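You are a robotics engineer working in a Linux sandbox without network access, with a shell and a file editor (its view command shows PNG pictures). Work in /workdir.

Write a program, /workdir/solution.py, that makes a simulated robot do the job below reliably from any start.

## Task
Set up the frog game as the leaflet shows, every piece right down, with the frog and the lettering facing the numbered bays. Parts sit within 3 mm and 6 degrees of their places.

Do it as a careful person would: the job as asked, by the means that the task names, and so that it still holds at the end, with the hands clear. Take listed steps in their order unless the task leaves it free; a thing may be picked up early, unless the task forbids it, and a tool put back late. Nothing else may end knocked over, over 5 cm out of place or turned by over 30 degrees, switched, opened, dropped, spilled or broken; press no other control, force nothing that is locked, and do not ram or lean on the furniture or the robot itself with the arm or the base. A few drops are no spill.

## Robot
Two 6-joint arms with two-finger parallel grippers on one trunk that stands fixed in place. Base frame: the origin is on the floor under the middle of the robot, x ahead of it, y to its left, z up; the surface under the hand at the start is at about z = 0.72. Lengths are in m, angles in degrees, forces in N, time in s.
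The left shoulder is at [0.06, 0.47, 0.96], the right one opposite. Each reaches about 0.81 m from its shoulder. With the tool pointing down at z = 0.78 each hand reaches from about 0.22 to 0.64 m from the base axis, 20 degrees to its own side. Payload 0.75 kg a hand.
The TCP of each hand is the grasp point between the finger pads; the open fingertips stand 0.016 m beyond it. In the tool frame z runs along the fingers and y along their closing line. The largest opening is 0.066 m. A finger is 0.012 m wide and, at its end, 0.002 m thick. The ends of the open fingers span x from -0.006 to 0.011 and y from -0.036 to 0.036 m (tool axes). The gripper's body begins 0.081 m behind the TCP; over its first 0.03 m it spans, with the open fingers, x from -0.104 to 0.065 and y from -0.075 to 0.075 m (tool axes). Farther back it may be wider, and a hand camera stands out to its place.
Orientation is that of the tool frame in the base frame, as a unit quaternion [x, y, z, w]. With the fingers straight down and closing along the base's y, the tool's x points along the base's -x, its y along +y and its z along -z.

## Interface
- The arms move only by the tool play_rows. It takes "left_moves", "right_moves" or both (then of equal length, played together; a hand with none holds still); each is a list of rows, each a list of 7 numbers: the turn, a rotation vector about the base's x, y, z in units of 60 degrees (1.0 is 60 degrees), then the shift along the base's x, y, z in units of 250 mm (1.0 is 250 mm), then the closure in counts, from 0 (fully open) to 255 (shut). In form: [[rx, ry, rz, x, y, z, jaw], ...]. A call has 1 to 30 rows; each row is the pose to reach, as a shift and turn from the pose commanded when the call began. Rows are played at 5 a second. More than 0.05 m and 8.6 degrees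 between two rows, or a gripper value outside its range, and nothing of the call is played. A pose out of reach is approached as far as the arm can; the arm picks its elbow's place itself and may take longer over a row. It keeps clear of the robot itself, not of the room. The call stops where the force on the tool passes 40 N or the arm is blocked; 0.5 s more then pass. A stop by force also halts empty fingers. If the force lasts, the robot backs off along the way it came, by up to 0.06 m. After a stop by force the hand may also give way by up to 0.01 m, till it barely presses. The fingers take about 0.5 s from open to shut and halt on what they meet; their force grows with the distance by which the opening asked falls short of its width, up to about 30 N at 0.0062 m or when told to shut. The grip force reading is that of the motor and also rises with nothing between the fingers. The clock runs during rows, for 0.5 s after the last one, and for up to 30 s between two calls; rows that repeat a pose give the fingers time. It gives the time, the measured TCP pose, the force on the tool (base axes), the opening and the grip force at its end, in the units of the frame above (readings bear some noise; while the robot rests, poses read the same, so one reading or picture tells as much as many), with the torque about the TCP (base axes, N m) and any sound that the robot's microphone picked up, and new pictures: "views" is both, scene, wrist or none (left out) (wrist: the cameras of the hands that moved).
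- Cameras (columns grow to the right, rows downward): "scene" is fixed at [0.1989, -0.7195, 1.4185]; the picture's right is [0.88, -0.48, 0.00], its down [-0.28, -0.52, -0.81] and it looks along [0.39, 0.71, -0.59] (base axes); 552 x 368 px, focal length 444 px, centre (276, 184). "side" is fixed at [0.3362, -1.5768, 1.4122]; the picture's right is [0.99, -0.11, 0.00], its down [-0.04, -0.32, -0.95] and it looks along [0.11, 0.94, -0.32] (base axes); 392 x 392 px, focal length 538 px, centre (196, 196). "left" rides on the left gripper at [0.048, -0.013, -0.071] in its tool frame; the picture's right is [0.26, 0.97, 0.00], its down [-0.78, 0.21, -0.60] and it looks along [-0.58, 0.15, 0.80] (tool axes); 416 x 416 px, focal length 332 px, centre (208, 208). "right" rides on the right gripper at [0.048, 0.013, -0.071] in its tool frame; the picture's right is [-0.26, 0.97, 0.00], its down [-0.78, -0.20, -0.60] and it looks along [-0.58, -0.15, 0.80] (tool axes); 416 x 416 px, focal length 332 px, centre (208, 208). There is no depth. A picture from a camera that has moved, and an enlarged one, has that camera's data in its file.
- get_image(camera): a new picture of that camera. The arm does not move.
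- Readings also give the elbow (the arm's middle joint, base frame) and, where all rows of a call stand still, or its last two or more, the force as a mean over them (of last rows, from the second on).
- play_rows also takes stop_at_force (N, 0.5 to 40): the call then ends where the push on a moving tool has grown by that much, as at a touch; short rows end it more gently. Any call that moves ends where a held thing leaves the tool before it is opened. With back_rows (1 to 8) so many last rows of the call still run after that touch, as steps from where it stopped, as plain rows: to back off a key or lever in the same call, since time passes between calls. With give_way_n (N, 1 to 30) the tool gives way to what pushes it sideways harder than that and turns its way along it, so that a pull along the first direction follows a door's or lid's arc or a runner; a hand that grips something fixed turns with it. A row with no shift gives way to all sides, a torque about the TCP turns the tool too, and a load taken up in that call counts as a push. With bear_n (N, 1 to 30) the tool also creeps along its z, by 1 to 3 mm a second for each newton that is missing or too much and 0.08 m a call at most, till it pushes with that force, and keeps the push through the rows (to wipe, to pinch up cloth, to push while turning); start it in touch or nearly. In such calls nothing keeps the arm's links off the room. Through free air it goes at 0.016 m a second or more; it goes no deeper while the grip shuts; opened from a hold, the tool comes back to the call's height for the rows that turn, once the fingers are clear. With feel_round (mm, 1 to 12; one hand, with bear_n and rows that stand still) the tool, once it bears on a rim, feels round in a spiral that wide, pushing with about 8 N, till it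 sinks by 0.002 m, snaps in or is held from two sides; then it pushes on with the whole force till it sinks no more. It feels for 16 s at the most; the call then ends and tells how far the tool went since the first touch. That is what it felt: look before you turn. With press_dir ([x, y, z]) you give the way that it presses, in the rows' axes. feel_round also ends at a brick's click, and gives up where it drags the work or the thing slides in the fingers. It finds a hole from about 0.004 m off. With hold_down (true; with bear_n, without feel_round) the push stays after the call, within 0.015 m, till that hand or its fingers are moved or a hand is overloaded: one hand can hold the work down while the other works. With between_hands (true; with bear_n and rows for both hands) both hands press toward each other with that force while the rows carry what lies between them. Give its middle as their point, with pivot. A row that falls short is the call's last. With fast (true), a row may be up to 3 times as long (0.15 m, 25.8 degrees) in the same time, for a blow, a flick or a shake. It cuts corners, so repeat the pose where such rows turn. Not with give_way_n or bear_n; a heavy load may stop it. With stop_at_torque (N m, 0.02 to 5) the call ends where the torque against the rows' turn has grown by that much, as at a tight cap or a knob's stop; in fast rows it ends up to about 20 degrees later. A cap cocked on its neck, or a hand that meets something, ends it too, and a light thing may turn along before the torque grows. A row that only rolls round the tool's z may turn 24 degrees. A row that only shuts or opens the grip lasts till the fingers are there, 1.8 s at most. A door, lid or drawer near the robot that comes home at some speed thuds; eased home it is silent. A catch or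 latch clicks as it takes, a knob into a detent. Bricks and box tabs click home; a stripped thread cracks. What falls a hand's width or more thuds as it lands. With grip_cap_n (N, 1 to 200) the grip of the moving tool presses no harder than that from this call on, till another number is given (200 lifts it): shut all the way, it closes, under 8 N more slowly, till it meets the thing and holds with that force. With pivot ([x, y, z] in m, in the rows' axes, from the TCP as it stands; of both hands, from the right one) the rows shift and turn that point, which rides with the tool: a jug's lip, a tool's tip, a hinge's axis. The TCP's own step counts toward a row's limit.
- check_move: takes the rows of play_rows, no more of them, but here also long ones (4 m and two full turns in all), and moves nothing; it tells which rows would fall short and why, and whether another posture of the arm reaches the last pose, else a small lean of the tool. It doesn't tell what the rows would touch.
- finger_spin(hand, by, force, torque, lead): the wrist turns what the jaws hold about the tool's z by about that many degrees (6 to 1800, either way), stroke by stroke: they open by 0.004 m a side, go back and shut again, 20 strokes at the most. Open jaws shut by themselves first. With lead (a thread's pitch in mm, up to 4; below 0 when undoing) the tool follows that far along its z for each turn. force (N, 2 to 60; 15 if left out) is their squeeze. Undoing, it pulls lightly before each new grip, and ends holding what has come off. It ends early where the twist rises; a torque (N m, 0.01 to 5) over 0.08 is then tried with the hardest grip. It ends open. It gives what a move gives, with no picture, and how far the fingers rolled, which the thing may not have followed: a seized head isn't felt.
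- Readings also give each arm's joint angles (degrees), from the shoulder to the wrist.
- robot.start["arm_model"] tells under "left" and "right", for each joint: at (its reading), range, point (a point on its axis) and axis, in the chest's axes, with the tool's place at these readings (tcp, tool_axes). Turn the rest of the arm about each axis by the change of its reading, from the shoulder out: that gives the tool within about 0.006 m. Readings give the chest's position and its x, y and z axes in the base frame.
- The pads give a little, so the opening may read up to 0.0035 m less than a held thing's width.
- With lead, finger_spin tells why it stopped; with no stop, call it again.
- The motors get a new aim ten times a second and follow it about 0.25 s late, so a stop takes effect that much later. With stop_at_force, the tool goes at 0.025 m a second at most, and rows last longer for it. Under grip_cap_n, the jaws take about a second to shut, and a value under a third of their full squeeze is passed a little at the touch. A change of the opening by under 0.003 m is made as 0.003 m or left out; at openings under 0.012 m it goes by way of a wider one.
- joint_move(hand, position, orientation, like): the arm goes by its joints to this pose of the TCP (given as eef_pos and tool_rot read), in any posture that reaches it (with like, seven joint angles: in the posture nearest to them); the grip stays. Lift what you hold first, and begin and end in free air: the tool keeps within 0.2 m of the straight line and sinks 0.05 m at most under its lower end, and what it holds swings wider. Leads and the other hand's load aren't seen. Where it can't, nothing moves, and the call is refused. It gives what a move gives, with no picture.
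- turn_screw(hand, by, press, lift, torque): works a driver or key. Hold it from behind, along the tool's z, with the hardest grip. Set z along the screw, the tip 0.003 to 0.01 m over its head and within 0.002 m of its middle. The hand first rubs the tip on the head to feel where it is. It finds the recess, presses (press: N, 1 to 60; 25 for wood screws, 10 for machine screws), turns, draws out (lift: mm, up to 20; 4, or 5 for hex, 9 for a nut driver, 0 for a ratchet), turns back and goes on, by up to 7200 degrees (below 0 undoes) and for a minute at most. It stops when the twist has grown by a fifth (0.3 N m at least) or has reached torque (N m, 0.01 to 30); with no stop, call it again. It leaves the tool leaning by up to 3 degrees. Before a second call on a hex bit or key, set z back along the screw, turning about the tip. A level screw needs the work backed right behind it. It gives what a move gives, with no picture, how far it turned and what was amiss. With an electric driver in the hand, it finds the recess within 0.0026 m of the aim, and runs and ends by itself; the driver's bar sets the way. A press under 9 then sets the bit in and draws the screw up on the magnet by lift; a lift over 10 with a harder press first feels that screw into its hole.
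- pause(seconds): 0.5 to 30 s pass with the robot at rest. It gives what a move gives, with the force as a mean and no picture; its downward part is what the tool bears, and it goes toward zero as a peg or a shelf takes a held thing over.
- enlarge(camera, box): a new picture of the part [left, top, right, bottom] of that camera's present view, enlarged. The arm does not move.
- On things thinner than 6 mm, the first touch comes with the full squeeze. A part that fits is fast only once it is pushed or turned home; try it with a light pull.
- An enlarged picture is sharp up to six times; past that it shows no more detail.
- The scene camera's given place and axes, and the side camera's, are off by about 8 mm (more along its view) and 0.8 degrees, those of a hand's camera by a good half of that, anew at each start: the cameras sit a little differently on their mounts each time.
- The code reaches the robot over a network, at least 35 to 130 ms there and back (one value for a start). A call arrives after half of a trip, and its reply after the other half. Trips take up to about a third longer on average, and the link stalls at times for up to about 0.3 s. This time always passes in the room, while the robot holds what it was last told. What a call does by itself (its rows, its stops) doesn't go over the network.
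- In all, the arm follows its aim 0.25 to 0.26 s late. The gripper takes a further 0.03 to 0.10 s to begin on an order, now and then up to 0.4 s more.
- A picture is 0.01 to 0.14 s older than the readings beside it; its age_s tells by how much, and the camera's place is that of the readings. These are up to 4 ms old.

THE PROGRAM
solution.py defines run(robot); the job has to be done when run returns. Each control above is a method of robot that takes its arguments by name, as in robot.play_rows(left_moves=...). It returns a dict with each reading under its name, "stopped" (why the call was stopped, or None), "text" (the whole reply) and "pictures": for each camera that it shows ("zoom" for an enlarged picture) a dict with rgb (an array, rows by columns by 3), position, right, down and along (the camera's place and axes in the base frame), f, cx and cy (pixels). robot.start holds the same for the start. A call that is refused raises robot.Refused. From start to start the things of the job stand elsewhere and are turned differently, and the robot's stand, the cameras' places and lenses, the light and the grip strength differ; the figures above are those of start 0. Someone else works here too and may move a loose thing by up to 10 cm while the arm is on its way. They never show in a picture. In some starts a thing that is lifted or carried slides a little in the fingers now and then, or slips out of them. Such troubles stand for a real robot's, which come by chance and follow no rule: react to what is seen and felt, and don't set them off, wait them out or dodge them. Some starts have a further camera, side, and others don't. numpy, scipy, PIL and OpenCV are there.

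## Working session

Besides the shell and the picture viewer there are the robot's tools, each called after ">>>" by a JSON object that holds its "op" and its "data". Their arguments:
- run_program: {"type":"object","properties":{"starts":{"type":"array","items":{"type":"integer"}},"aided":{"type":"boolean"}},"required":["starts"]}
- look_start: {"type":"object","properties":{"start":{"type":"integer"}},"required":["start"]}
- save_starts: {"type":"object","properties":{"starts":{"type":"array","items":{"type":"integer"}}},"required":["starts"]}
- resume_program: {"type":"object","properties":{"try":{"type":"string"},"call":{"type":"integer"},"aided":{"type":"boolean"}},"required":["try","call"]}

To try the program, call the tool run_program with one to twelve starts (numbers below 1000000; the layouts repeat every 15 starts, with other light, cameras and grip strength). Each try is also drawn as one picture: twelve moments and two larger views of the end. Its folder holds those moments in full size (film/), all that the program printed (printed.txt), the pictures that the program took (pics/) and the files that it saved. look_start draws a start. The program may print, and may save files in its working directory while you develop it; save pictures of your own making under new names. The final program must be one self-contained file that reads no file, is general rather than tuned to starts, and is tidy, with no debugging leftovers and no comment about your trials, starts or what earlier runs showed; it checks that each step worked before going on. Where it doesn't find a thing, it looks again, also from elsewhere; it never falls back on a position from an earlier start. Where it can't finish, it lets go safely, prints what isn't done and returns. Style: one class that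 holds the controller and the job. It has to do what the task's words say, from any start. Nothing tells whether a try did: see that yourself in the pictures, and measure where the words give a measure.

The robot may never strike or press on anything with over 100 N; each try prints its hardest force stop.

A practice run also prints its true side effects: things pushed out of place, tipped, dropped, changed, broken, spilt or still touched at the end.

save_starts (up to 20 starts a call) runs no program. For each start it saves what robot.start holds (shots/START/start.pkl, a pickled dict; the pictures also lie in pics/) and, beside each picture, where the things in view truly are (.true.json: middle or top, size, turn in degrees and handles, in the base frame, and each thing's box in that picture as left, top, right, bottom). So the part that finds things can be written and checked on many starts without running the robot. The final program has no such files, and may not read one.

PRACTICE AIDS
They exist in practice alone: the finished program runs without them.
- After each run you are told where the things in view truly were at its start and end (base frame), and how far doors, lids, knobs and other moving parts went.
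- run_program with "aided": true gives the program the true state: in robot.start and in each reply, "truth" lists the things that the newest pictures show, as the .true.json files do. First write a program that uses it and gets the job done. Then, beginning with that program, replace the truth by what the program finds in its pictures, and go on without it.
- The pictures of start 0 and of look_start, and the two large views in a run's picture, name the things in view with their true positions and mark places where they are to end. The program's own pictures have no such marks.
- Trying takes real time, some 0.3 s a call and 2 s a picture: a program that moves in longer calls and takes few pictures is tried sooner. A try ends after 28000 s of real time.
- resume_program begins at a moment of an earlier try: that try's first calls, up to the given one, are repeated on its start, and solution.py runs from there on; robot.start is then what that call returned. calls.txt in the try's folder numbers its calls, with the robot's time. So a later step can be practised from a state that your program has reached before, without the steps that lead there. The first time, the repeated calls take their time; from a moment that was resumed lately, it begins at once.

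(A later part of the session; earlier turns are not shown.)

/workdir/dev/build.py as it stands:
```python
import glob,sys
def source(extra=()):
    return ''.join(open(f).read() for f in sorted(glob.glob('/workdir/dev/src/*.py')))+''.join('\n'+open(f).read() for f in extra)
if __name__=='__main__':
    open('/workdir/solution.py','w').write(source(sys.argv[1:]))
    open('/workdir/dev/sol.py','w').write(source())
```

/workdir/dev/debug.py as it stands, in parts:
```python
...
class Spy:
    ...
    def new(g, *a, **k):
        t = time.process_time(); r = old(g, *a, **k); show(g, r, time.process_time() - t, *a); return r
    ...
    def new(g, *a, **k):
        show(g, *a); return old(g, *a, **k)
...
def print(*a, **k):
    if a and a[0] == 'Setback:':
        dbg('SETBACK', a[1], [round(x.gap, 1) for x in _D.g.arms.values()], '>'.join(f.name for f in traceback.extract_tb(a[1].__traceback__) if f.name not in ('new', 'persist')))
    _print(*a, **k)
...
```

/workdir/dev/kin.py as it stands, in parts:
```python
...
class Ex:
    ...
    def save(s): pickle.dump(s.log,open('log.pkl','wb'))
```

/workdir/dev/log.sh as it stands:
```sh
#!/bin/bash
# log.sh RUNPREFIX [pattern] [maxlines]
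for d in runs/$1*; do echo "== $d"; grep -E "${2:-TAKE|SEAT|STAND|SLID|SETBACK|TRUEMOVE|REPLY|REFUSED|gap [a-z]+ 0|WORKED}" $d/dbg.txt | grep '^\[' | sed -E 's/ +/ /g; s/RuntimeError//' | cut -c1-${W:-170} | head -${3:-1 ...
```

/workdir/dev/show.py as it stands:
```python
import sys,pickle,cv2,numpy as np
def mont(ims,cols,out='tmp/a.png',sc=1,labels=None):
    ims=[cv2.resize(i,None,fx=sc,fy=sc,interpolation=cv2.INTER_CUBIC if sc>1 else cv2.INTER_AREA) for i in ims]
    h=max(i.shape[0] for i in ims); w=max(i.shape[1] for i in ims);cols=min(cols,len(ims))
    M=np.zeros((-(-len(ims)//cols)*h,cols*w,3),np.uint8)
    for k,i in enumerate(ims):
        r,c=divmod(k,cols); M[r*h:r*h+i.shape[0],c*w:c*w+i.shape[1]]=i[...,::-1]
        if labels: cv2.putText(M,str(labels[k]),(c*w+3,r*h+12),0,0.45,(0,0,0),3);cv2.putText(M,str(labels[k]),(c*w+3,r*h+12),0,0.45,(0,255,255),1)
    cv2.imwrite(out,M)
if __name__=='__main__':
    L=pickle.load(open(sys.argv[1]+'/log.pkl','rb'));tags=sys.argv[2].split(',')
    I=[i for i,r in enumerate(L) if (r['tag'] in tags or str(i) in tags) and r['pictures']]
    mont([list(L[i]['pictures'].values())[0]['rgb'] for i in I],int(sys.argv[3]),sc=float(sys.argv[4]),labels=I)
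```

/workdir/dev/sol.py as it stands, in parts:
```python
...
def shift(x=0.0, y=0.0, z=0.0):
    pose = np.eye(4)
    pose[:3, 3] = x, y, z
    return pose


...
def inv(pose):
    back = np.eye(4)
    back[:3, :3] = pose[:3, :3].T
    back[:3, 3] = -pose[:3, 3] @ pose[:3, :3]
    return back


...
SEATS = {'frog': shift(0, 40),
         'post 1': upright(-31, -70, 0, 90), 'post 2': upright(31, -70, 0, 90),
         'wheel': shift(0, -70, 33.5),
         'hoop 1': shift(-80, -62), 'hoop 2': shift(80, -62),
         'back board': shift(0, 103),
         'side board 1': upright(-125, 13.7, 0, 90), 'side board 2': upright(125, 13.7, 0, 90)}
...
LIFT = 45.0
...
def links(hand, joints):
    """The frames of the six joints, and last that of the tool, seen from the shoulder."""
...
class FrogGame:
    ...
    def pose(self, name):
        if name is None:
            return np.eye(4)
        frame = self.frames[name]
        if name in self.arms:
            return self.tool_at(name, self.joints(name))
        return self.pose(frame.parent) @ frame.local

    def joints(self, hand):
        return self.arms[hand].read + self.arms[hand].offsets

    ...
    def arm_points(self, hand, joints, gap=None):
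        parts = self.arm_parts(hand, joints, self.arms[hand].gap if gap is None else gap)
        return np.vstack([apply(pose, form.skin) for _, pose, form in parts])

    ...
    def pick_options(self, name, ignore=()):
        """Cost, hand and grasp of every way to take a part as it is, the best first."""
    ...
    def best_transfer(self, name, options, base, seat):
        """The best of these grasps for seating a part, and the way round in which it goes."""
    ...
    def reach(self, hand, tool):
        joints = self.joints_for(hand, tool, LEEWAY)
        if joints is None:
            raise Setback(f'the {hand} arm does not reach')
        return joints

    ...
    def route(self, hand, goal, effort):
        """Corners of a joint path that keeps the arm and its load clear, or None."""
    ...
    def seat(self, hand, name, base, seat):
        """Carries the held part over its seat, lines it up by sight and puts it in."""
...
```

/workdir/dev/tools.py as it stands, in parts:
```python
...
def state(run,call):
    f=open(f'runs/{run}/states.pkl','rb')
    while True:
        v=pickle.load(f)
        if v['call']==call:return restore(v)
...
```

>>> {"op": "run_program", "data": {"starts": [342,343,344,345,346,348,349,351,353,354,355,356], "aided": true}}

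```text
start 342: the program ran to its end; ended at 909 s after 383 calls; force stops 0; side effects: none; picture: runs/045_start342/film.png
truly, at the start (base frame, m): frog game case middle [0.38, 0.058, 0.751], turned -99.0 degrees; back board middle [0.574, 0.37, 0.795], turned -109.0 degrees; side board middle [0.522, 0.387, 0.778], turned -109.0 degrees; side board middle [0.469, 0.405, 0.778], turned -109.0 degrees; brass hoop middle [0.579, -0.245, 0.763], turned -82.0 degrees; mill post middle [0.655, -0.209, 0.758], turned -82.0 degrees; brass hoop middle [0.591, -0.334, 0.763], turned -82.0 degrees; mill post middle [0.662, -0.259, 0.758], turned -82.0 degrees; mill wheel middle [0.458, -0.198, 0.735], turned -78.0 degrees; iron frog middle [0.319, -0.173, 0.765], turned 168.0 degrees; fittings block middle [0.63, -0.283, 0.731], turned -82.0 degrees
truly, at the end (base frame, m): frog game case middle [0.382, 0.059, 0.751], turned -104.0 degrees; back board middle [0.481, 0.035, 0.834], turned -104.0 degrees; side board middle [0.365, -0.066, 0.817], turned -14.0 degrees; side board middle [0.425, 0.177, 0.817], turned -14.0 degrees; brass hoop middle [0.341, 0.151, 0.802], turned -104.0 degrees; mill post middle [0.322, 0.106, 0.797], turned -104.0 degrees; brass hoop middle [0.302, -0.004, 0.802], turned -104.0 degrees; mill post middle [0.307, 0.045, 0.797], turned -104.0 degrees; mill wheel middle [0.314, 0.076, 0.816], turned -104.0 degrees; iron frog middle [0.415, 0.051, 0.812], turned -103.0 degrees
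The game is set up.
calls 383 pics 130 cpu 33

start 343: the program ran to its end; ended at 1067 s after 445 calls; force stops 0; side effects: none; picture: runs/045_start343/film.png
truly, at the start (base frame, m): frog game case middle [0.495, -0.062, 0.751], turned 21.0 degrees; back board middle [0.446, 0.246, 0.795], turned -102.0 degrees; side board middle [0.392, 0.257, 0.778], turned -102.0 degrees; side board middle [0.338, 0.268, 0.778], turned -102.0 degrees; brass hoop middle [0.449, -0.326, 0.763], turned -91.0 degrees; mill post middle [0.529, -0.302, 0.758], turned -91.0 degrees; brass hoop middle [0.447, -0.416, 0.763], turned -91.0 degrees; mill post middle [0.528, -0.352, 0.758], turned -91.0 degrees; mill wheel middle [0.71, -0.333, 0.735], turned 150.0 degrees; iron frog middle [0.526, -0.427, 0.773], turned -91.0 degrees; board rack middle [0.392, 0.257, 0.731], turned -102.0 degrees; fittings block middle [0.493, -0.372, 0.731], turned -91.0 degrees
truly, at the end (base frame, m): frog game case middle [0.498, -0.074, 0.751], turned 24.0 degrees; back board middle [0.456, 0.019, 0.834], turned 24.0 degrees; side board middle [0.606, -0.01, 0.817], turned 114.0 degrees; side board middle [0.379, -0.114, 0.817], turned 114.0 degrees; brass hoop middle [0.451, -0.163, 0.802], turned 24.0 degrees; mill post middle [0.499, -0.15, 0.797], turned 24.0 degrees; brass hoop middle [0.596, -0.097, 0.802], turned -156.0 degrees; mill post middle [0.555, -0.125, 0.797], turned -156.0 degrees; mill wheel middle [0.527, -0.137, 0.816], turned -156.0 degrees; iron frog middle [0.484, -0.043, 0.812], turned 25.0 degrees; board rack middle [0.392, 0.257, 0.731], turned -102.0 degrees; fittings block middle [0.492, -0.372, 0.731], turned -91.0 degrees
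Setback: the left arm was stopped
The game is set up.
calls 445 pics 145 cpu 44

start 344: the program ran to its end; ended at 1231 s after 500 calls; force stops 0; side effects: none; picture: runs/045_start344/film.png
truly, at the start (base frame, m): frog game case middle [0.508, 0.064, 0.751], turned -98.0 degrees; back board middle [0.483, 0.376, 0.795], turned -118.0 degrees; side board middle [0.434, 0.402, 0.778], turned -118.0 degrees; side board middle [0.386, 0.428, 0.778], turned -118.0 degrees; brass hoop middle [0.378, -0.167, 0.763], turned -95.0 degrees; mill post middle [0.46, -0.149, 0.758], turned -95.0 degrees; brass hoop middle [0.37, -0.257, 0.763], turned -95.0 degrees; mill post middle [0.456, -0.199, 0.758], turned -95.0 degrees; mill wheel middle [0.559, -0.203, 0.735], turned -158.0 degrees; iron frog middle [0.563, -0.374, 0.765], turned 172.0 degrees; fittings block middle [0.419, -0.216, 0.731], turned -95.0 degrees
truly, at the end (base frame, m): frog game case middle [0.513, 0.056, 0.751], turned -106.0 degrees; back board middle [0.611, 0.027, 0.834], turned -106.0 degrees; side board middle [0.49, -0.067, 0.817], turned -17.0 degrees; side board middle [0.561, 0.172, 0.817], turned -16.0 degrees; brass hoop middle [0.475, 0.15, 0.802], turned -106.0 degrees; mill post middle [0.455, 0.106, 0.797], turned 74.0 degrees; brass hoop middle [0.431, -0.003, 0.802], turned 74.0 degrees; mill post middle [0.437, 0.047, 0.797], turned -106.0 degrees; mill wheel middle [0.446, 0.077, 0.816], turned -107.0 degrees; iron frog middle [0.545, 0.047, 0.812], turned -106.0 degrees; board rack middle [0.434, 0.402, 0.731], turned -118.0 degrees
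Setback: the right arm was stopped
The game is set up.
calls 500 pics 158 cpu 63

start 345: the program ran to its end; ended at 1134 s after 462 calls; force stops 0; side effects: none; picture: runs/045_start345/film.png
truly, at the start (base frame, m): frog game case middle [0.503, 0.09, 0.751], turned 3.0 degrees; back board middle [0.582, 0.418, 0.795], turned -75.0 degrees; side board middle [0.529, 0.404, 0.778], turned -75.0 degrees; side board middle [0.476, 0.389, 0.778], turned -75.0 degrees; brass hoop middle [0.443, -0.202, 0.763], turned -108.0 degrees; mill post middle [0.527, -0.203, 0.758], turned -108.0 degrees; brass hoop middle [0.416, -0.288, 0.763], turned -108.0 degrees; mill post middle [0.512, -0.25, 0.758], turned -108.0 degrees; mill wheel middle [0.53, -0.09, 0.735], turned -174.0 degrees; iron frog middle [0.779, -0.27, 0.765], turned 12.0 degrees; fittings block middle [0.472, -0.259, 0.731], turned -108.0 degrees
truly, at the end (base frame, m): frog game case middle [0.503, 0.086, 0.751], turned 3.0 degrees; back board middle [0.497, 0.189, 0.834], turned 3.0 degrees; side board middle [0.626, 0.106, 0.817], turned 93.0 degrees; side board middle [0.377, 0.092, 0.817], turned 93.0 degrees; brass hoop middle [0.426, 0.02, 0.802], turned 3.0 degrees; mill post middle [0.475, 0.014, 0.797], turned 3.0 degrees; brass hoop middle [0.586, 0.028, 0.802], turned 3.0 degrees; mill post middle [0.537, 0.017, 0.797], turned -177.0 degrees; mill wheel middle [0.507, 0.016, 0.816], turned -177.0 degrees; iron frog middle [0.5, 0.12, 0.812], turned 3.0 degrees
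Setback: the left arm does not reach
The game is set up.
calls 462 pics 146 cpu 40

start 346: the program ran to its end; ended at 1181 s after 491 calls; force stops 0; side effects: none; picture: runs/045_start346/film.png
truly, at the start (base frame, m): frog game case middle [0.47, -0.042, 0.751], turned 80.0 degrees; back board middle [0.716, 0.306, 0.795], turned -79.0 degrees; side board middle [0.662, 0.295, 0.778], turned -79.0 degrees; side board middle [0.608, 0.284, 0.778], turned -79.0 degrees; brass hoop middle [0.514, -0.284, 0.763], turned -100.0 degrees; mill post middle [0.597, -0.274, 0.758], turned -100.0 degrees; brass hoop middle [0.498, -0.373, 0.763], turned -100.0 degrees; mill post middle [0.589, -0.323, 0.758], turned -100.0 degrees; mill wheel middle [0.702, -0.284, 0.735], turned 16.0 degrees; iron frog middle [0.405, -0.281, 0.765], turned -14.0 degrees; fittings block middle [0.551, -0.337, 0.731], turned -100.0 degrees
truly, at the end (base frame, m): frog game case middle [0.472, -0.035, 0.751], turned 81.0 degrees; back board middle [0.37, -0.02, 0.834], turned 81.0 degrees; side board middle [0.477, 0.09, 0.817], turned 171.0 degrees; side board middle [0.439, -0.157, 0.817], turned 171.0 degrees; brass hoop middle [0.521, -0.124, 0.802], turned 81.0 degrees; mill post middle [0.536, -0.077, 0.797], turned -99.0 degrees; brass hoop middle [0.545, 0.035, 0.802], turned -99.0 degrees; mill post middle [0.545, -0.016, 0.797], turned -99.0 degrees; mill wheel middle [0.541, -0.045, 0.816], turned 81.0 degrees; iron frog middle [0.439, -0.03, 0.812], turned 81.0 degrees
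The game is set up.
calls 491 pics 150 cpu 40

start 348: the program ran to its end; ended at 1168 s after 462 calls; force stops 0; side effects: none; picture: runs/045_start348/film.png
truly, at the start (base frame, m): frog game case middle [0.553, 0.032, 0.751], turned 6.0 degrees; back board middle [0.504, 0.311, 0.795], turned -93.0 degrees; side board middle [0.449, 0.314, 0.778], turned -93.0 degrees; side board middle [0.394, 0.318, 0.778], turned -93.0 degrees; brass hoop middle [0.465, -0.19, 0.763], turned -121.0 degrees; mill post middle [0.547, -0.21, 0.758], turned -121.0 degrees; brass hoop middle [0.419, -0.267, 0.763], turned -121.0 degrees; mill post middle [0.521, -0.253, 0.758], turned -121.0 degrees; mill wheel middle [0.673, -0.159, 0.735], turned -85.0 degrees; iron frog middle [0.746, -0.279, 0.765], turned -151.0 degrees; fittings block middle [0.481, -0.252, 0.731], turned -121.0 degrees; board rack middle [0.449, 0.314, 0.731], turned -93.0 degrees
truly, at the end (base frame, m): frog game case middle [0.552, 0.092, 0.751], turned 4.0 degrees; back board middle [0.544, 0.195, 0.834], turned 4.0 degrees; side board middle [0.675, 0.115, 0.817], turned 94.0 degrees; side board middle [0.426, 0.097, 0.817], turned 94.0 degrees; brass hoop middle [0.476, 0.025, 0.802], turned 4.0 degrees; mill post middle [0.526, 0.021, 0.797], turned 4.0 degrees; brass hoop middle [0.636, 0.036, 0.802], turned -177.0 degrees; mill post middle [0.588, 0.025, 0.797], turned 4.0 degrees; mill wheel middle [0.556, 0.023, 0.816], turned 4.0 degrees; iron frog middle [0.549, 0.126, 0.812], turned 4.0 degrees; board rack middle [0.449, 0.315, 0.731], turned -93.0 degrees
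Setback: the wheel is not where it was
The game is set up.
calls 462 pics 143 cpu 40

start 349: the program ran to its end; ended at 1133 s after 468 calls; force stops 0; side effects: none; picture: runs/045_start349/film.png
truly, at the start (base frame, m): frog game case middle [0.385, 0.062, 0.751], turned 177.0 degrees; back board middle [0.576, 0.388, 0.795], turned -97.0 degrees; side board middle [0.522, 0.395, 0.778], turned -97.0 degrees; side board middle [0.467, 0.402, 0.778], turned -97.0 degrees; brass hoop middle [0.449, -0.135, 0.763], turned -98.0 degrees; mill post middle [0.531, -0.121, 0.758], turned -98.0 degrees; brass hoop middle [0.437, -0.225, 0.763], turned -98.0 degrees; mill post middle [0.525, -0.171, 0.758], turned -98.0 degrees; mill wheel middle [0.647, -0.213, 0.735], turned 112.0 degrees; iron frog middle [0.57, -0.329, 0.765], turned -75.0 degrees; fittings block middle [0.487, -0.186, 0.731], turned -98.0 degrees
truly, at the end (base frame, m): frog game case middle [0.384, 0.056, 0.751], turned -174.0 degrees; back board middle [0.393, -0.046, 0.834], turned -174.0 degrees; side board middle [0.26, 0.03, 0.817], turned -84.0 degrees; side board middle [0.509, 0.055, 0.817], turned -84.0 degrees; brass hoop middle [0.457, 0.126, 0.802], turned -174.0 degrees; mill post middle [0.407, 0.129, 0.797], turned 6.0 degrees; brass hoop middle [0.298, 0.11, 0.802], turned -174.0 degrees; mill post middle [0.346, 0.122, 0.797], turned 6.0 degrees; mill wheel middle [0.377, 0.125, 0.816], turned 6.0 degrees; iron frog middle [0.387, 0.022, 0.812], turned -174.0 degrees
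The game is set up.
calls 468 pics 145 cpu 43

start 351: the program ran to its end; ended at 1273 s after 501 calls; force stops 0; side effects: none; picture: runs/045_start351/film.png
truly, at the start (base frame, m): frog game case middle [0.474, 0.082, 0.751], turned -169.0 degrees; back board middle [0.724, 0.354, 0.795], turned -98.0 degrees; side board middle [0.67, 0.361, 0.778], turned -98.0 degrees; side board middle [0.615, 0.368, 0.778], turned -98.0 degrees; brass hoop middle [0.585, -0.232, 0.763], turned -85.0 degrees; mill post middle [0.663, -0.2, 0.758], turned -85.0 degrees; brass hoop middle [0.593, -0.321, 0.763], turned -85.0 degrees; mill post middle [0.667, -0.25, 0.758], turned -85.0 degrees; mill wheel middle [0.405, -0.141, 0.735], turned -91.0 degrees; iron frog middle [0.456, -0.292, 0.765], turned -48.0 degrees
truly, at the end (base frame, m): frog game case middle [0.478, 0.076, 0.751], turned -180.0 degrees; back board middle [0.477, -0.027, 0.834], turned -180.0 degrees; side board middle [0.353, 0.062, 0.817], turned -90.0 degrees; side board middle [0.603, 0.063, 0.817], turned -90.0 degrees; brass hoop middle [0.557, 0.138, 0.802], turned -179.0 degrees; mill post middle [0.508, 0.145, 0.797], turned 0.0 degrees; brass hoop middle [0.397, 0.137, 0.802], turned -180.0 degrees; mill post middle [0.446, 0.145, 0.797], turned 0.0 degrees; mill wheel middle [0.477, 0.145, 0.816], turned -180.0 degrees; iron frog middle [0.477, 0.041, 0.812], turned -180.0 degrees
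The game is set up.
calls 501 pics 151 cpu 46

start 353: the program ran to its end; ended at 1562 s after 620 calls; force stops 1, the hardest at 40 N; side effects: none; picture: runs/045_start353/film.png
truly, at the start (base frame, m): frog game case middle [0.336, 0.105, 0.751], turned -107.0 degrees; back board middle [0.549, 0.424, 0.795], turned -93.0 degrees; side board middle [0.494, 0.427, 0.778], turned -93.0 degrees; side board middle [0.439, 0.43, 0.778], turned -93.0 degrees; brass hoop middle [0.537, -0.105, 0.763], turned -88.0 degrees; mill post middle [0.616, -0.077, 0.758], turned -88.0 degrees; brass hoop middle [0.541, -0.195, 0.763], turned -88.0 degrees; mill post middle [0.618, -0.127, 0.758], turned -88.0 degrees; mill wheel middle [0.536, 0.057, 0.735], turned -104.0 degrees; iron frog middle [0.307, -0.197, 0.765], turned 175.0 degrees; board rack middle [0.494, 0.427, 0.731], turned -93.0 degrees
truly, at the end (base frame, m): frog game case middle [0.349, 0.102, 0.751], turned -100.0 degrees; back board middle [0.45, 0.084, 0.834], turned -100.0 degrees; side board middle [0.34, -0.023, 0.817], turned -10.0 degrees; side board middle [0.383, 0.223, 0.817], turned -10.0 degrees; brass hoop middle [0.301, 0.191, 0.802], turned -99.0 degrees; mill post middle [0.285, 0.144, 0.797], turned -99.0 degrees; brass hoop middle [0.274, 0.033, 0.802], turned 80.0 degrees; mill post middle [0.275, 0.082, 0.797], turned 80.0 degrees; mill wheel middle [0.279, 0.112, 0.816], turned -100.0 degrees; iron frog middle [0.382, 0.096, 0.812], turned -100.0 degrees; board rack middle [0.494, 0.427, 0.731], turned -93.0 degrees
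Setback: the right arm was stopped
The game is set up.
calls 620 pics 186 cpu 65

start 354: the program ran to its end; ended at 1631 s after 645 calls; force stops 0; side effects: none; picture: runs/045_start354/film.png
truly, at the start (base frame, m): frog game case middle [0.556, 0.105, 0.751], turned 97.0 degrees; back board middle [0.647, 0.426, 0.795], turned -75.0 degrees; side board middle [0.594, 0.412, 0.778], turned -75.0 degrees; side board middle [0.541, 0.398, 0.778], turned -75.0 degrees; brass hoop middle [0.45, -0.118, 0.763], turned -97.0 degrees; mill post middle [0.532, -0.103, 0.758], turned -97.0 degrees; brass hoop middle [0.439, -0.207, 0.763], turned -97.0 degrees; mill post middle [0.526, -0.153, 0.758], turned -97.0 degrees; mill wheel middle [0.707, -0.224, 0.735], turned -169.0 degrees; iron frog middle [0.582, -0.34, 0.765], turned -101.0 degrees; fittings block middle [0.489, -0.168, 0.731], turned -97.0 degrees; board rack middle [0.594, 0.412, 0.731], turned -75.0 degrees
truly, at the end (base frame, m): frog game case middle [0.554, 0.095, 0.751], turned 108.0 degrees; back board middle [0.456, 0.062, 0.834], turned 108.0 degrees; side board middle [0.502, 0.209, 0.817], turned -162.0 degrees; side board middle [0.581, -0.028, 0.817], turned -162.0 degrees; brass hoop middle [0.638, 0.037, 0.802], turned -72.0 degrees; mill post middle [0.63, 0.086, 0.797], turned -72.0 degrees; brass hoop middle [0.588, 0.189, 0.802], turned -72.0 degrees; mill post middle [0.611, 0.146, 0.797], turned -72.0 degrees; mill wheel middle [0.62, 0.115, 0.816], turned -72.0 degrees; iron frog middle [0.522, 0.083, 0.812], turned 108.0 degrees
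Setback: the right arm was stopped
Setback: the right arm was stopped
The game is set up.
calls 645 pics 200 cpu 107

start 355: the program ran to its end; ended at 1439 s after 544 calls; force stops 0; side effects: none; picture: runs/045_start355/film.png
truly, at the start (base frame, m): frog game case middle [0.467, 0.123, 0.751], turned -172.0 degrees; back board middle [0.645, 0.413, 0.795], turned -101.0 degrees; side board middle [0.591, 0.423, 0.778], turned -101.0 degrees; side board middle [0.537, 0.434, 0.778], turned -101.0 degrees; brass hoop middle [0.388, -0.156, 0.763], turned -100.0 degrees; mill post middle [0.471, -0.144, 0.758], turned -100.0 degrees; brass hoop middle [0.373, -0.245, 0.763], turned -100.0 degrees; mill post middle [0.463, -0.194, 0.758], turned -100.0 degrees; mill wheel middle [0.597, -0.261, 0.735], turned 81.0 degrees; iron frog middle [0.581, -0.093, 0.765], turned 31.0 degrees; fittings block middle [0.425, -0.208, 0.731], turned -100.0 degrees
truly, at the end (base frame, m): frog game case middle [0.464, 0.134, 0.751], turned -165.0 degrees; back board middle [0.491, 0.034, 0.834], turned -165.0 degrees; side board middle [0.347, 0.088, 0.817], turned -75.0 degrees; side board middle [0.589, 0.153, 0.817], turned -75.0 degrees; brass hoop middle [0.526, 0.215, 0.802], turned -165.0 degrees; mill post middle [0.476, 0.21, 0.797], turned 16.0 degrees; brass hoop middle [0.371, 0.173, 0.802], turned 15.0 degrees; mill post middle [0.417, 0.194, 0.797], turned 17.0 degrees; mill wheel middle [0.447, 0.202, 0.816], turned 16.0 degrees; iron frog middle [0.473, 0.101, 0.812], turned -165.0 degrees
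Setback: the right arm does not reach
Setback: the hoop 1 did not go in
Setback: the left arm does not reach
The game is set up.
calls 544 pics 165 cpu 57

start 356: the program ran to its end; ended at 1429 s after 568 calls; force stops 0; side effects: none; picture: runs/045_start356/film.png
truly, at the start (base frame, m): frog game case middle [0.478, 0.019, 0.751], turned -91.0 degrees; back board middle [0.509, 0.355, 0.795], turned -108.0 degrees; side board middle [0.456, 0.372, 0.778], turned -108.0 degrees; side board middle [0.404, 0.389, 0.778], turned -108.0 degrees; brass hoop middle [0.4, -0.213, 0.763], turned -90.0 degrees; mill post middle [0.48, -0.188, 0.758], turned -90.0 degrees; brass hoop middle [0.4, -0.303, 0.763], turned -90.0 degrees; mill post middle [0.48, -0.238, 0.758], turned -90.0 degrees; mill wheel middle [0.584, -0.241, 0.735], turned -82.0 degrees; iron frog middle [0.766, -0.259, 0.765], turned -116.0 degrees; fittings block middle [0.445, -0.258, 0.731], turned -90.0 degrees
truly, at the end (base frame, m): frog game case middle [0.498, 0.025, 0.751], turned -85.0 degrees; back board middle [0.6, 0.034, 0.834], turned -85.0 degrees; side board middle [0.521, -0.098, 0.817], turned 5.0 degrees; side board middle [0.5, 0.151, 0.817], turned 5.0 degrees; brass hoop middle [0.429, 0.099, 0.802], turned -85.0 degrees; mill post middle [0.425, 0.05, 0.797], turned -85.0 degrees; brass hoop middle [0.442, -0.059, 0.802], turned 95.0 degrees; mill post middle [0.43, -0.012, 0.797], turned -85.0 degrees; mill wheel middle [0.428, 0.019, 0.816], turned -85.0 degrees; iron frog middle [0.531, 0.028, 0.812], turned -85.0 degrees; board rack middle [0.456, 0.372, 0.731], turned -108.0 degrees; fittings block middle [0.444, -0.258, 0.731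], turned -90.0 degrees
Setback: the right arm was stopped
Setback: the frog has turned in the fingers
The game is set up.
calls 568 pics 169 cpu 66
```

```bash
cd /workdir && rm -rf 045_start*; W=210 dev/log.sh 045 'SETBACK|REPLY|TRUEMOVE (wheel|frog)' 8 | cut -c1-230 | head -70; awk '{print $3}' tmp/k2.txt | sort | uniq -c; grep -h FAIL tmp/k2.txt | sed 's/\[\x27.*\x27\]//; s/ [a-z]*|Setback.*//' | awk '{n=split($0,a,"DROP"); print $1,$2,substr(a[1],length(a[1])-22), substr(a[2],1,150)}'
```

```text
== runs/045_start342
== runs/045_start343
[373 887s] REPLY play_rows stopped in row 10 (right hand): the arm was blocked; the commanded pose is now the measured one {'left hand out of reach, approached as far as the arm can': "row 9 (row 9: the arm wou
[373 887s] SETBACK the left arm was stopped [8.2, 66.0] set_up>advance>seat>travel>sweep>follow
== runs/045_start344
[126 316s] REPLY play_rows stopped in row 6 (right hand): the held thing left the tool; the commanded pose is now the measured one {'stopped in row 6 (right hand)': 'the held thing left the tool; the commanded 
[126 316s] SETBACK the right arm was stopped [65.9, 0.0] set_up>advance>seat>travel>sweep>follow
== runs/045_start345
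[88 224s] TRUEMOVE frog [ 288. -224. 808.] [ 294. -221. 765.] 84.0 0
[342 837s] SETBACK the left arm does not reach [7.9, 66.0] set_up>advance>seat>glide>line>reach
== runs/045_start346
== runs/045_start348
[81 221s] TRUEMOVE frog [ 569. -440. 809.] [ 573. -437. 765.] 153.0 0
[193 503s] TRUEMOVE wheel [ 673. -159. 735.] [ 679. -223. 735.] -85.0 0
[193 503s] SETBACK the wheel is not where it was [65.7, 18.0] set_up>advance>fetch>take>clasp>close_in>confirm
== runs/045_start349
== runs/045_start351
== runs/045_start353
[166 414s] REPLY play_rows stopped in row 10 (right hand): the held thing left the tool; the commanded pose is now the measured one {'stopped in row 10 (right hand)': 'the held thing left the tool; the commande
[166 414s] SETBACK the right arm was stopped [66.0, 0.0] set_up>advance>fetch>take>glide>follow
[313 799s] REPLY play_rows stopped in row 10 (right hand): the force on the tool passed its limit at 40 N (the readings are from after the stop); the commanded pose is now the measured one {'stopped in row 10 (
== runs/045_start354
[117 307s] TRUEMOVE frog [ 547. -390. 810.] [ 551. -389. 765.] -165.0 0
[267 688s] REPLY play_rows stopped in row 9 (right hand): the held thing left the tool; the commanded pose is now the measured one {'stopped in row 9 (right hand)': 'the held thing left the tool; the commanded 
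[267 688s] SETBACK the right arm was stopped [66.0, 0.0] set_up>advance>fetch>take>glide>follow
[304 776s] REPLY play_rows stopped in row 7 (right hand): the held thing left the tool; the commanded pose is now the measured one {'stopped in row 7 (right hand)': 'the held thing left the tool; the commanded 
[304 776s] SETBACK the right arm was stopped [66.0, 0.0] set_up>advance>fetch>take>glide>follow
== runs/045_start355
[88 242s] TRUEMOVE frog [ 609. -424. 814.] [ 611. -426. 765.] 4.0 0
[211 563s] SETBACK the right arm does not reach [66.1, 28.0] set_up>advance>seat>glide>line>reach
[306 821s] SETBACK the hoop 1 did not go in [4.5, 66.1] set_up>advance>seat
[315 850s] SETBACK the left arm does not reach [4.5, 66.1] set_up>advance>seat>glide>line>reach
== runs/045_start356
[84 216s] TRUEMOVE frog [ 645. -396. 805.] [ 655. -396. 765.] -83.0 0
[95 246s] REPLY play_rows stopped in row 10 (right hand): the held thing left the tool; the commanded pose is now the measured one {'heard': 'thud', 'stopped in row 10 (right hand)': 'the held thing left the to
[95 246s] SETBACK the right arm was stopped [66.0, 0.0] set_up>advance>seat>travel>sweep>follow
[100 254s] TRUEMOVE frog [ 655. -396. 765.] [ 794. -421. 744.] -103.0 142
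[143 360s] TRUEMOVE frog [ 686. -356. 792.] [ 694. -354. 744.] -68.0 142
[167 430s] TRUEMOVE frog [ 608. -443. 791.] [ 613. -441. 745.] 106.0 96
[179 463s] SETBACK the frog has turned in the fingers [66.0, 34.7] set_up>advance>fetch>take>check_hold
[194 501s] TRUEMOVE frog [ 352. -470. 811.] [ 359. -469. 765.] 83.0 0
      1 ASTRAY
      5 FAIL
     80 ok
2079 9 :side 1(1) l:side 2(0)  [661. 336.]rack l:side 2(10r) e_readings(self.robot.play_rows(**{hand + '_moves': rows}, **options))|                               ^^^^^^^^^^^^^^^^^^
2106 6  r:frog(0) r:post 1(1)  [ 719. -179.] [l pull case 463,75,-175]
2111 11  361,2,-88] r:frog(3r)  [ 818. -214.] [l pull case 482,20,-91] tback: no
2126 11 381,15,-71] r:frog(3r)  [ 743. -204.] [l pull case 472,24,-102] tback: no
2127 12 :post 1(1) r:post 2(1)  [ 762. -209.] [l pull case 383,62,-98] k: no
```

```bash
cd /workdir && grep -h "REPLY" runs/045_start343/dbg.txt | cut -c1-700; grep -B3 -A12 "SETBACK" runs/045_start343/dbg.txt | grep -v " obs " | cut -c1-170 | head -12; echo; grep -B12 "SETBACK" runs/045_start345/dbg.txt | cut -c1-190; echo;  awk '/^\[(29[0-9]|30[0-9]|31[0-9]|32[0-9]) /' runs/045_start355/dbg.txt | cut -c1-190 | grep -v "obs.* case"; grep "^2079" tmp/k2.txt | cut -c1-500
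```

```text
[373 887s] REPLY play_rows stopped in row 10 (right hand): the arm was blocked; the commanded pose is now the measured one {'left hand out of reach, approached as far as the arm can': "row 9 (row 9: the arm would meet the robot's body; short by 0.009 m and 2.0 degrees)", 'the head leant on something, up to 22 N': '', 'stopped in row 10 (right hand)': 'the arm was blocked; the commanded pose is now the measured one'} [0.1, 7.8, -8.5] [-0.9, 0.5, -1.2]
[371 877s] ADVANCE side board 1
[371 877s] SEAT left side board 1 case (297.4,-86.4,782.0 y122.7)
[373 887s] REPLY play_rows stopped in row 10 (right hand): the arm was blocked; the commanded pose is now the measured one {'left hand out of reach, approached as far as 
[373 887s] SETBACK the left arm was stopped [8.2, 66.0] set_up>advance>seat>travel>sweep>follow
[377 894s] ADVANCE side board 1
[377 894s] SEAT left side board 1 case (297.4,-86.2,782.0 y122.7)
[385 920s] glide left [-0.34  0.51 -1.58]
[389 932s] glide left [-0.4   2.08 -2.49]

[332 806s] glide left [-0.34 -0.97 -0.61]
[333 806s] obs #107 left rack True 0.89/139.0 [-0.   0.2  0.   0.5  0.5 -0.2] err [-0.5 -5.9  0.5] yaw 0.2 tilt 0 0.0s
[333 806s] obs #107 left side board 2 True 0.90/78.0 [-0.   0.1  0.   0.2  0.3  0.1] err [-0.4 -5.9 -0. ] yaw 0.2 tilt 0 0.0s
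[334 810s] glide left [-0.55 -0.14 -0.1 ]
[334 810s] settle left [-0.55 -0.14 -0.1 ] [-0.22  0.14  0.11] [ 13.  38.  83. -10.  64. -57.]
[335 811s] gap left 0 7.9
[336 815s] glide left [-0.8   1.07 -0.58]
[337 818s] glide left [-0.04 -0.25 -0.36]
[337 818s] ADVANCE side board 2
[337 818s] SEAT left side board 2 case (480.3,60.6,781.9 y103.4)
[342 837s] obs #108 right case True 0.83/126.0 [-0.   0.  -0.  -0.1  0.3 -0.4] err [-3.1 -3.6 -0.1] yaw -0.6 tilt 0 0.0s
[342 837s] obs #108 right side board 2 True 0.88/89.0 [ -1.    8.4  -0.1  -9.8  -0.3 -12.3] err [-2.9 -4.3  0.2] yaw -0.6 tilt 8 0.0s
[342 837s] SETBACK the left arm does not reach [7.9, 66.0] set_up>advance>seat>glide>line>reach

[292 777s] obs #89 right hoop 1 True 0.82/151.2 [ 1.8  1.6 -0.9 -2.1  0.6 -1.1] err [ 6.4 -1.  -0.9] yaw -0.5 tilt 2 0.0s
[293 779s] glide left [ 0.78  1.04 -0.  ]
[294 779s] obs #90 right hoop 1 True 0.86/147.2 [ 0.2  0.1  0.  -2.  -0.6 -0.6] err [ 7.  -1.1 -1.8] yaw -0.5 tilt 1 0.0s
[295 779s] obs #91 left hoop 1 None 0.51/57.2 [2.1 0.5 0.1 3.4 0.4 1.5] err [ 6.8 -1.  -1.8] yaw -0.5 tilt 1 0.0s
[296 782s] glide left [ 2.19 -1.65  1.8 ]
[297 784s] glide left [-0.66  0.89 -1.87]
[298 786s] glide left [0.31 0.21 2.33]
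[298 786s] settle left [0.31 0.21 2.33] [-0.03  0.2  -0.17] [  45.   48.   56.    2.   78. -140.]
[304 821s] WORKED hoop 1 None [ 0.5   0.91  1.13 -0.67 -1.65 -0.95]
[305 821s] obs #92 right hoop 1 False 0.38/115.0 0.45/121.0 [ -0.7 -12.2  -0.6  17.5  -0.9  15.8] err [  6.1  -2.6 -22.5] yaw 5.6 tilt 46 0.1s
[306 821s] obs #93 left hoop 1 False 0.30/49.0 [-1.2  1.4  0.3 -0.2  0.3  1.2] err [  6.4  -2.3 -22.6] yaw 5.6 tilt 46 0.0s
[306 821s] SETBACK the hoop 1 did not go in [4.5, 66.1] set_up>advance>seat
[308 827s] glide left [ 0.4  -0.13  1.01]
[310 830s] ADVANCE hoop 1
[310 830s] SEAT left hoop 1 case (425.6,80.8,782.0 y-5.5)
[315 850s] obs #95 right hoop 1 False 0.13/160.0 0.31/148.0 [  0.1 -40.5  -4.8  22.7  -1.8  18.4] err [  1.7  -0.1 -20.8] yaw 5.5 tilt 43 0.1s
[315 850s] obs #95 right hoop 1 True 0.56/138.0 0.74/129.0 0.86/127.0 0.86/129.0 0.85/129.0 0.86/129.0 0.17/140.6 0.25/142.0 0.15/167.0 0.19/142.8 0.14/145.0 0.10/195.8 0.12/197.6 0.13/186.8
[315 850s] SETBACK the left arm does not reach [4.5, 66.1] set_up>advance>seat>glide>line>reach
[317 856s] glide left [-0.26 -0.43  0.62]
[319 860s] ADVANCE hoop 1
[319 860s] SEAT left hoop 1 case (425.5,80.7,782.0 y174.5)
[323 872s] obs #97 right hoop 1 True 0.85/105.6 [-3.  -1.3 -2.5  4.5 -7.6  2.8] err [ 4.4 -2.3  0.8] yaw -0.3 tilt 2 0.0s
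[324 875s] glide left [ 0.03 -0.16  0.64]
[326 881s] obs #98 right hoop 1 True 0.82/105.8 [-0.4 -0.9  1.4  1.2 -1.7 -1.4] err [ 3.9 -1.7  0.1] yaw 0.6 tilt 2 0.0s
[327 884s] glide left [ 0.63 -0.17  0.39]
[328 884s] obs #99 right hoop 1 True 0.83/106.0 [ 0.2 -0.1  0.6  0.6 -0.4 -1.1] err [ 4.  -1.5  0.3] yaw 0.9 tilt 2 0.0s
[329 884s] obs #100 left hoop 1 None 0.53/38.6 [ 0.5 -0.1  0.   0.5 -1.2 -0.8] err [ 4.1 -1.6  0.4] yaw 0.9 tilt 2 0.0s
2079 9 FAIL ['side board 2'] {'case': (256, 4)} 4 slides 16 s [r pull case 413,133,74] [l pull case 311,76,96] [r pull case 303,54,93] r:frog(0) r:post 2(3) r:post 1(1) r:wheel(3) r:hoop 2(3) r:hoop 1(0) l:back(1) l:side 1(1) l:side 2(0) DROP[661. 336.]rack l:side 2(10r) e_readings(self.robot.play_rows(**{hand + '_moves': rows}, **options))|                               ^^^^^^^^^^^^^^^^^^^^|AttributeError: 'types.SimpleNamespace' object has no attribute 'play_rows'||
```

```bash
cd /workdir && grep -l "robot's body\|leant on" runs/*/dbg.txt | tr '\n' ' '; cat > tmp/t.py <<'EOF'
import sys;sys.path.insert(0,'dev')
from tools import *
g=state('045_start343',371);n='side board 1';h='left'
w=g.best_transfer(n,g.pick_options(n),'case',SEATS[n])
goal=g.reach(h,shift(z=LIFT)@g.pose('case')@w.seat@inv(g.frames[n].local))
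print(g.joints(h),goal,g.joints('right'))
C=g.route(h,goal,30) or g.route(h,goal,1500);print(np.array(C))
for a,b in zip(C,C[1:]):
  for j in np.linspace(a,b,8):
    F=[g.pose(h+' base')@f for f in links(h,j)];P=g.arm_points(h,j)
    print(j.round(),'elbow',F[2][:3,3].round(),'wrist',F[4][:3,3].round(),'tcp',F[-1][:3,3].round(),'minx',P[(np.abs(P[:,1])<200)][:,0].min().round() if (np.abs(P[:,1])<200).any() else '')
g=state('045_start343',377);print(g.joints(h),g.pose(h)[:3,3])
EOF
OMP_NUM_THREADS=1 python3 tmp/t.py; sed -n 368,378p runs/045_start343/calls.txt; ls start0/pics
```

```text
runs/021_start127/dbg.txt runs/031_start170/dbg.txt runs/036_start239/dbg.txt runs/040_start306/dbg.txt runs/045_start343/dbg.txt [ 50.25  22.06 107.36 -24.06  72.02 -39.53] [  68.86   35.09   76.18   -8.7    39.68 -163.17] [  4.81 -45.53 125.51   0.33  89.82  -0.31]
[[  50.25   22.06  107.36  -24.06   72.02  -39.53]
 [  50.6     4.29  108.08  -49.36   62.54  -45.39]
 [  72.34   11.07   65.67  -11.17   49.95 -147.86]
 [  68.86   35.09   76.18   -8.7    39.68 -163.17]]
[ 50.  22. 107. -24.  72. -40.] elbow [ 166.  341. 1215.] wrist [ 315.  163. 1025.] tcp [335. 261. 852.] minx 238.0
[ 50.  20. 107. -28.  71. -40.] elbow [ 159.  350. 1223.] wrist [ 313.  165. 1042.] tcp [350. 258. 869.] minx 242.0
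[ 50.  17. 108. -31.  69. -41.] elbow [ 151.  359. 1229.] wrist [ 309.  169. 1059.] tcp [364. 256. 888.] minx 239.0
[ 50.  14. 108. -35.  68. -42.] elbow [ 143.  368. 1235.] wrist [ 306.  172. 1076.] tcp [377. 253. 908.] minx 235.0
[ 50.  12. 108. -39.  67. -43.] elbow [ 135.  377. 1241.] wrist [ 302.  177. 1093.] tcp [389. 251. 929.] minx 237.0
[ 50.   9. 108. -42.  65. -44.] elbow [ 127.  387. 1246.] wrist [ 297.  181. 1109.] tcp [400. 249. 951.] minx 242.0
[ 51.   7. 108. -46.  64. -45.] elbow [ 119.  397. 1250.] wrist [ 293.  187. 1125.] tcp [410. 247. 975.] minx 237.0
[ 51.   4. 108. -49.  63. -45.] elbow [ 111.  407. 1254.] wrist [ 287.  193. 1141.] tcp [418. 246. 999.] minx 232.0
[ 51.   4. 108. -49.  63. -45.] elbow [ 111.  407. 1254.] wrist [ 287.  193. 1141.] tcp [418. 246. 999.] minx 232.0
[ 54.   5. 102. -44.  61. -60.] elbow [ 110.  400. 1253.] wrist [ 280.  169. 1164.] tcp [ 411.  196. 1015.] minx 212.0
[ 57.   6.  96. -38.  59. -75.] elbow [ 109.  393. 1251.] wrist [ 270.  148. 1188.] tcp [ 399.  146. 1036.] minx 200.0
[ 60.   7.  90. -33.  57. -89.] elbow [ 107.  386. 1250.] wrist [ 257.  129. 1213.] tcp [ 382.   97. 1060.] minx 173.0
[  63.    8.   84.  -28.   55. -104.] elbow [ 105.  379. 1248.] wrist [ 241.  112. 1238.] tcp [ 359.   50. 1088.] minx 162.0
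[  66.    9.   78.  -22.   54. -119.] elbow [ 102.  373. 1246.] wrist [ 223.   99. 1263.] tcp [ 330.    8. 1120.] minx 148.0
[  69.   10.   72.  -17.   52. -133.] elbow [  98.  366. 1245.] wrist [ 204.   88. 1287.] tcp [ 297.  -30. 1156.] minx 121.0
[  72.   11.   66.  -11.   50. -148.] elbow [  94.  359. 1243.] wrist [ 183.   81. 1311.] tcp [ 260.  -62. 1195.] minx 107.0
[  72.   11.   66.  -11.   50. -148.] elbow [  94.  359. 1243.] wrist [ 183.   81. 1311.] tcp [ 260.  -62. 1195.] minx 107.0
[  72.   15.   67.  -11.   48. -150.] elbow [ 100.  344. 1235.] wrist [ 193.   62. 1279.] tcp [ 267.  -74. 1152.] minx 115.0
[  71.   18.   69.  -10.   47. -152.] elbow [ 107.  329. 1227.] wrist [ 202.   45. 1244.] tcp [ 274.  -83. 1109.] minx 113.0
[  71.   21.   70.  -10.   46. -154.] elbow [ 113.  314. 1217.] wrist [ 212.   31. 1209.] tcp [ 280.  -89. 1065.] minx 121.0
[  70.   25.   72.  -10.   44. -157.] elbow [ 119.  301. 1207.] wrist [ 220.   20. 1173.] tcp [ 285.  -92. 1021.] minx 117.0
[  70.   28.   73.   -9.   43. -159.] elbow [ 126.  287. 1196.] wrist [ 228.   12. 1137.] tcp [289. -91. 977.] minx 124.0
[  69.   32.   75.   -9.   41. -161.] elbow [ 132.  275. 1184.] wrist [ 234.    6. 1099.] tcp [292. -88. 932.] minx 121.0
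[  69.   35.   76.   -9.   40. -163.] elbow [ 139.  264. 1171.] wrist [ 240.    3. 1062.] tcp [294. -81. 889.] minx 125.0
[ 94.53  11.25  50.38  79.59  57.25 -53.13] [-145.05   -6.22 1408.49]
368 868.6 s play_rows
369 870.3 s play_rows
370 874.5 s play_rows
371 877.3 s play_rows
372 884.6 s play_rows
373 887.0 s play_rows
374 888.6 s play_rows
375 889.4 s joint_move
376 894.2 s play_rows
377 894.3 s enlarge
378 895.1 s joint_move
000_left.json
000_left.png
000_right.json
000_right.png
000_scene.json
000_scene.png
000_side.json
000_side.png
```

View /workdir/start0/pics/000_side.png

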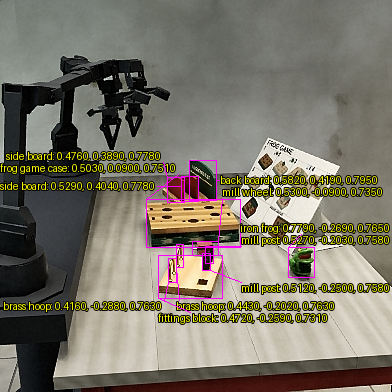

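```bash
cd /workdir && grep -h -o "^\[[0-9]* \|'[a-z]* hand out of reach[^}]*body[^)]*)\|'[^']*leant on[^']*'" $(grep -l "robot's body\|leant on" runs/*/dbg.txt) | grep -B1 "body\|leant" | grep -v '^--' | cut -c1-200; for d in $(grep -l "robot's body\|leant on" runs/*/dbg.txt); do echo $d; grep -A1 "robot's body\|leant on" $d | grep SETBACK | cut -c1-200; done; python3 - <<'EOF'
from PIL import Image
a=Image.open('/workdir/start0/pics/000_scene.png');b=Image.open('/workdir/runs/044_start334/film.png').crop((20,600,620,1000))
im=Image.new('RGB',(1160,400));im.paste(a,(0,0));im.paste(b,(560,0));im.save('/workdir/tmp/a.png')
import pickle
s=pickle.load(open('/workdir/shots/0/start.pkl','rb'));print([k for k in s],s['text'][-600:])
EOF
```

```text
[676 
'left hand out of reach, approached as far as the arm can': "row 3 (row 3: the arm would meet the robot's body; short by 0.005 m and 0.0 degrees)
[454 
'left hand out of reach, approached as far as the arm can': "row 4 (row 4: the arm would meet the robot's body; short by 0.005 m and 0.0 degrees)
[469 
'left hand out of reach, approached as far as the arm can': "row 3 (row 3: the arm would meet the robot's body; short by 0.004 m and 0.0 degrees)
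[487 
'left hand out of reach, approached as far as the arm can': "row 4 (row 4: the arm would meet the robot's body; short by 0.005 m and 0.0 degrees)
[502 
'left hand out of reach, approached as far as the arm can': "row 4 (row 4: the arm would meet the robot's body; short by 0.004 m and 0.0 degrees)
[517 
'left hand out of reach, approached as far as the arm can': "row 4 (row 4: the arm would meet the robot's body; short by 0.005 m and 0.0 degrees)
[532 
'left hand out of reach, approached as far as the arm can': "row 3 (row 3: the arm would meet the robot's body; short by 0.003 m and 0.0 degrees)
[56 
'left hand out of reach, approached as far as the arm can': "row 12 (row 12: the arm would meet the robot's body; short by 0.004 m and 0.0 degrees)
[111 
'right hand out of reach, approached as far as the arm can': "row 11 (row 11: the arm would meet the robot's body; short by 0.004 m and 0.0 degrees)
[373 
'left hand out of reach, approached as far as the arm can': "row 9 (row 9: the arm would meet the robot's body; short by 0.009 m and 2.0 degrees)
'the head leant on something, up to 22 N'
runs/021_start127/dbg.txt
runs/031_start170/dbg.txt
[454 1154s] SETBACK the left arm was stopped [0.0, 66.0] tidy_up>slide>glide>follow
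[469 1189s] SETBACK the left arm was stopped [0.0, 66.0] tidy_up>slide>glide>follow
[487 1230s] SETBACK the left arm was stopped [0.0, 66.0] tidy_up>slide>glide>follow
[502 1260s] SETBACK the left arm was stopped [0.0, 66.0] tidy_up>slide>glide>follow
[517 1294s] SETBACK the left arm was stopped [0.0, 66.0] tidy_up>slide>glide>follow
[532 1321s] SETBACK the left arm was stopped [0.0, 66.0] tidy_up>slide>glide>follow
runs/036_start239/dbg.txt
runs/040_start306/dbg.txt
runs/045_start343/dbg.txt
[373 887s] SETBACK the left arm was stopped [8.2, 66.0] set_up>advance>seat>travel>sweep>follow
['stopped', 'text', 'time', 'left_eef_pos', 'left_tool_rot', 'left_ft_force', 'left_moment', 'left_finger_gap', 'left_finger_force', 'left_joint angles', 'left_elbow', 'right_eef_pos', 'right_tool_rot', 'right_ft_force', 'right_moment', 'right_finger_gap', 'right_finger_force', 'right_joint angles', 'right_elbow', 'chest position', 'chest axes', 'pictures', 'arm_model'] rce: [-0.9, 0.0, 0.8]
left_moment: [-0.04, -0.01, 0.03]
left_finger_gap: 0.066
left_finger_force: 0.0
left_joint angles: [51.7, 15.5, 0.0, 69.6, 0.0, 95.8, 51.5]
left_elbow: [0.1451, 0.3621, 1.233]
right_eef_pos: [0.2616, -0.121, 1.0795]
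right_tool_rot: [-0.002, 1.0, -0.005, -0.004]
right_ft_force: [0.1, -0.5, -0.2]
right_moment: [-0.02, -0.01, 0.0]
right_finger_gap: 0.066
right_finger_force: 0.1
right_joint angles: [59.9, 9.4, 0.0, 74.2, 0.2, 97.2, 59.7]
right_elbow: [0.114, -0.377, 1.2461]
chest position: [-0.0001, -0.0, 0.9601]
chest axes: [[1.0, 0.0, 0.0], [0.0, 1.0, 0.0], [0.0, 0.0, 1.0]]
```

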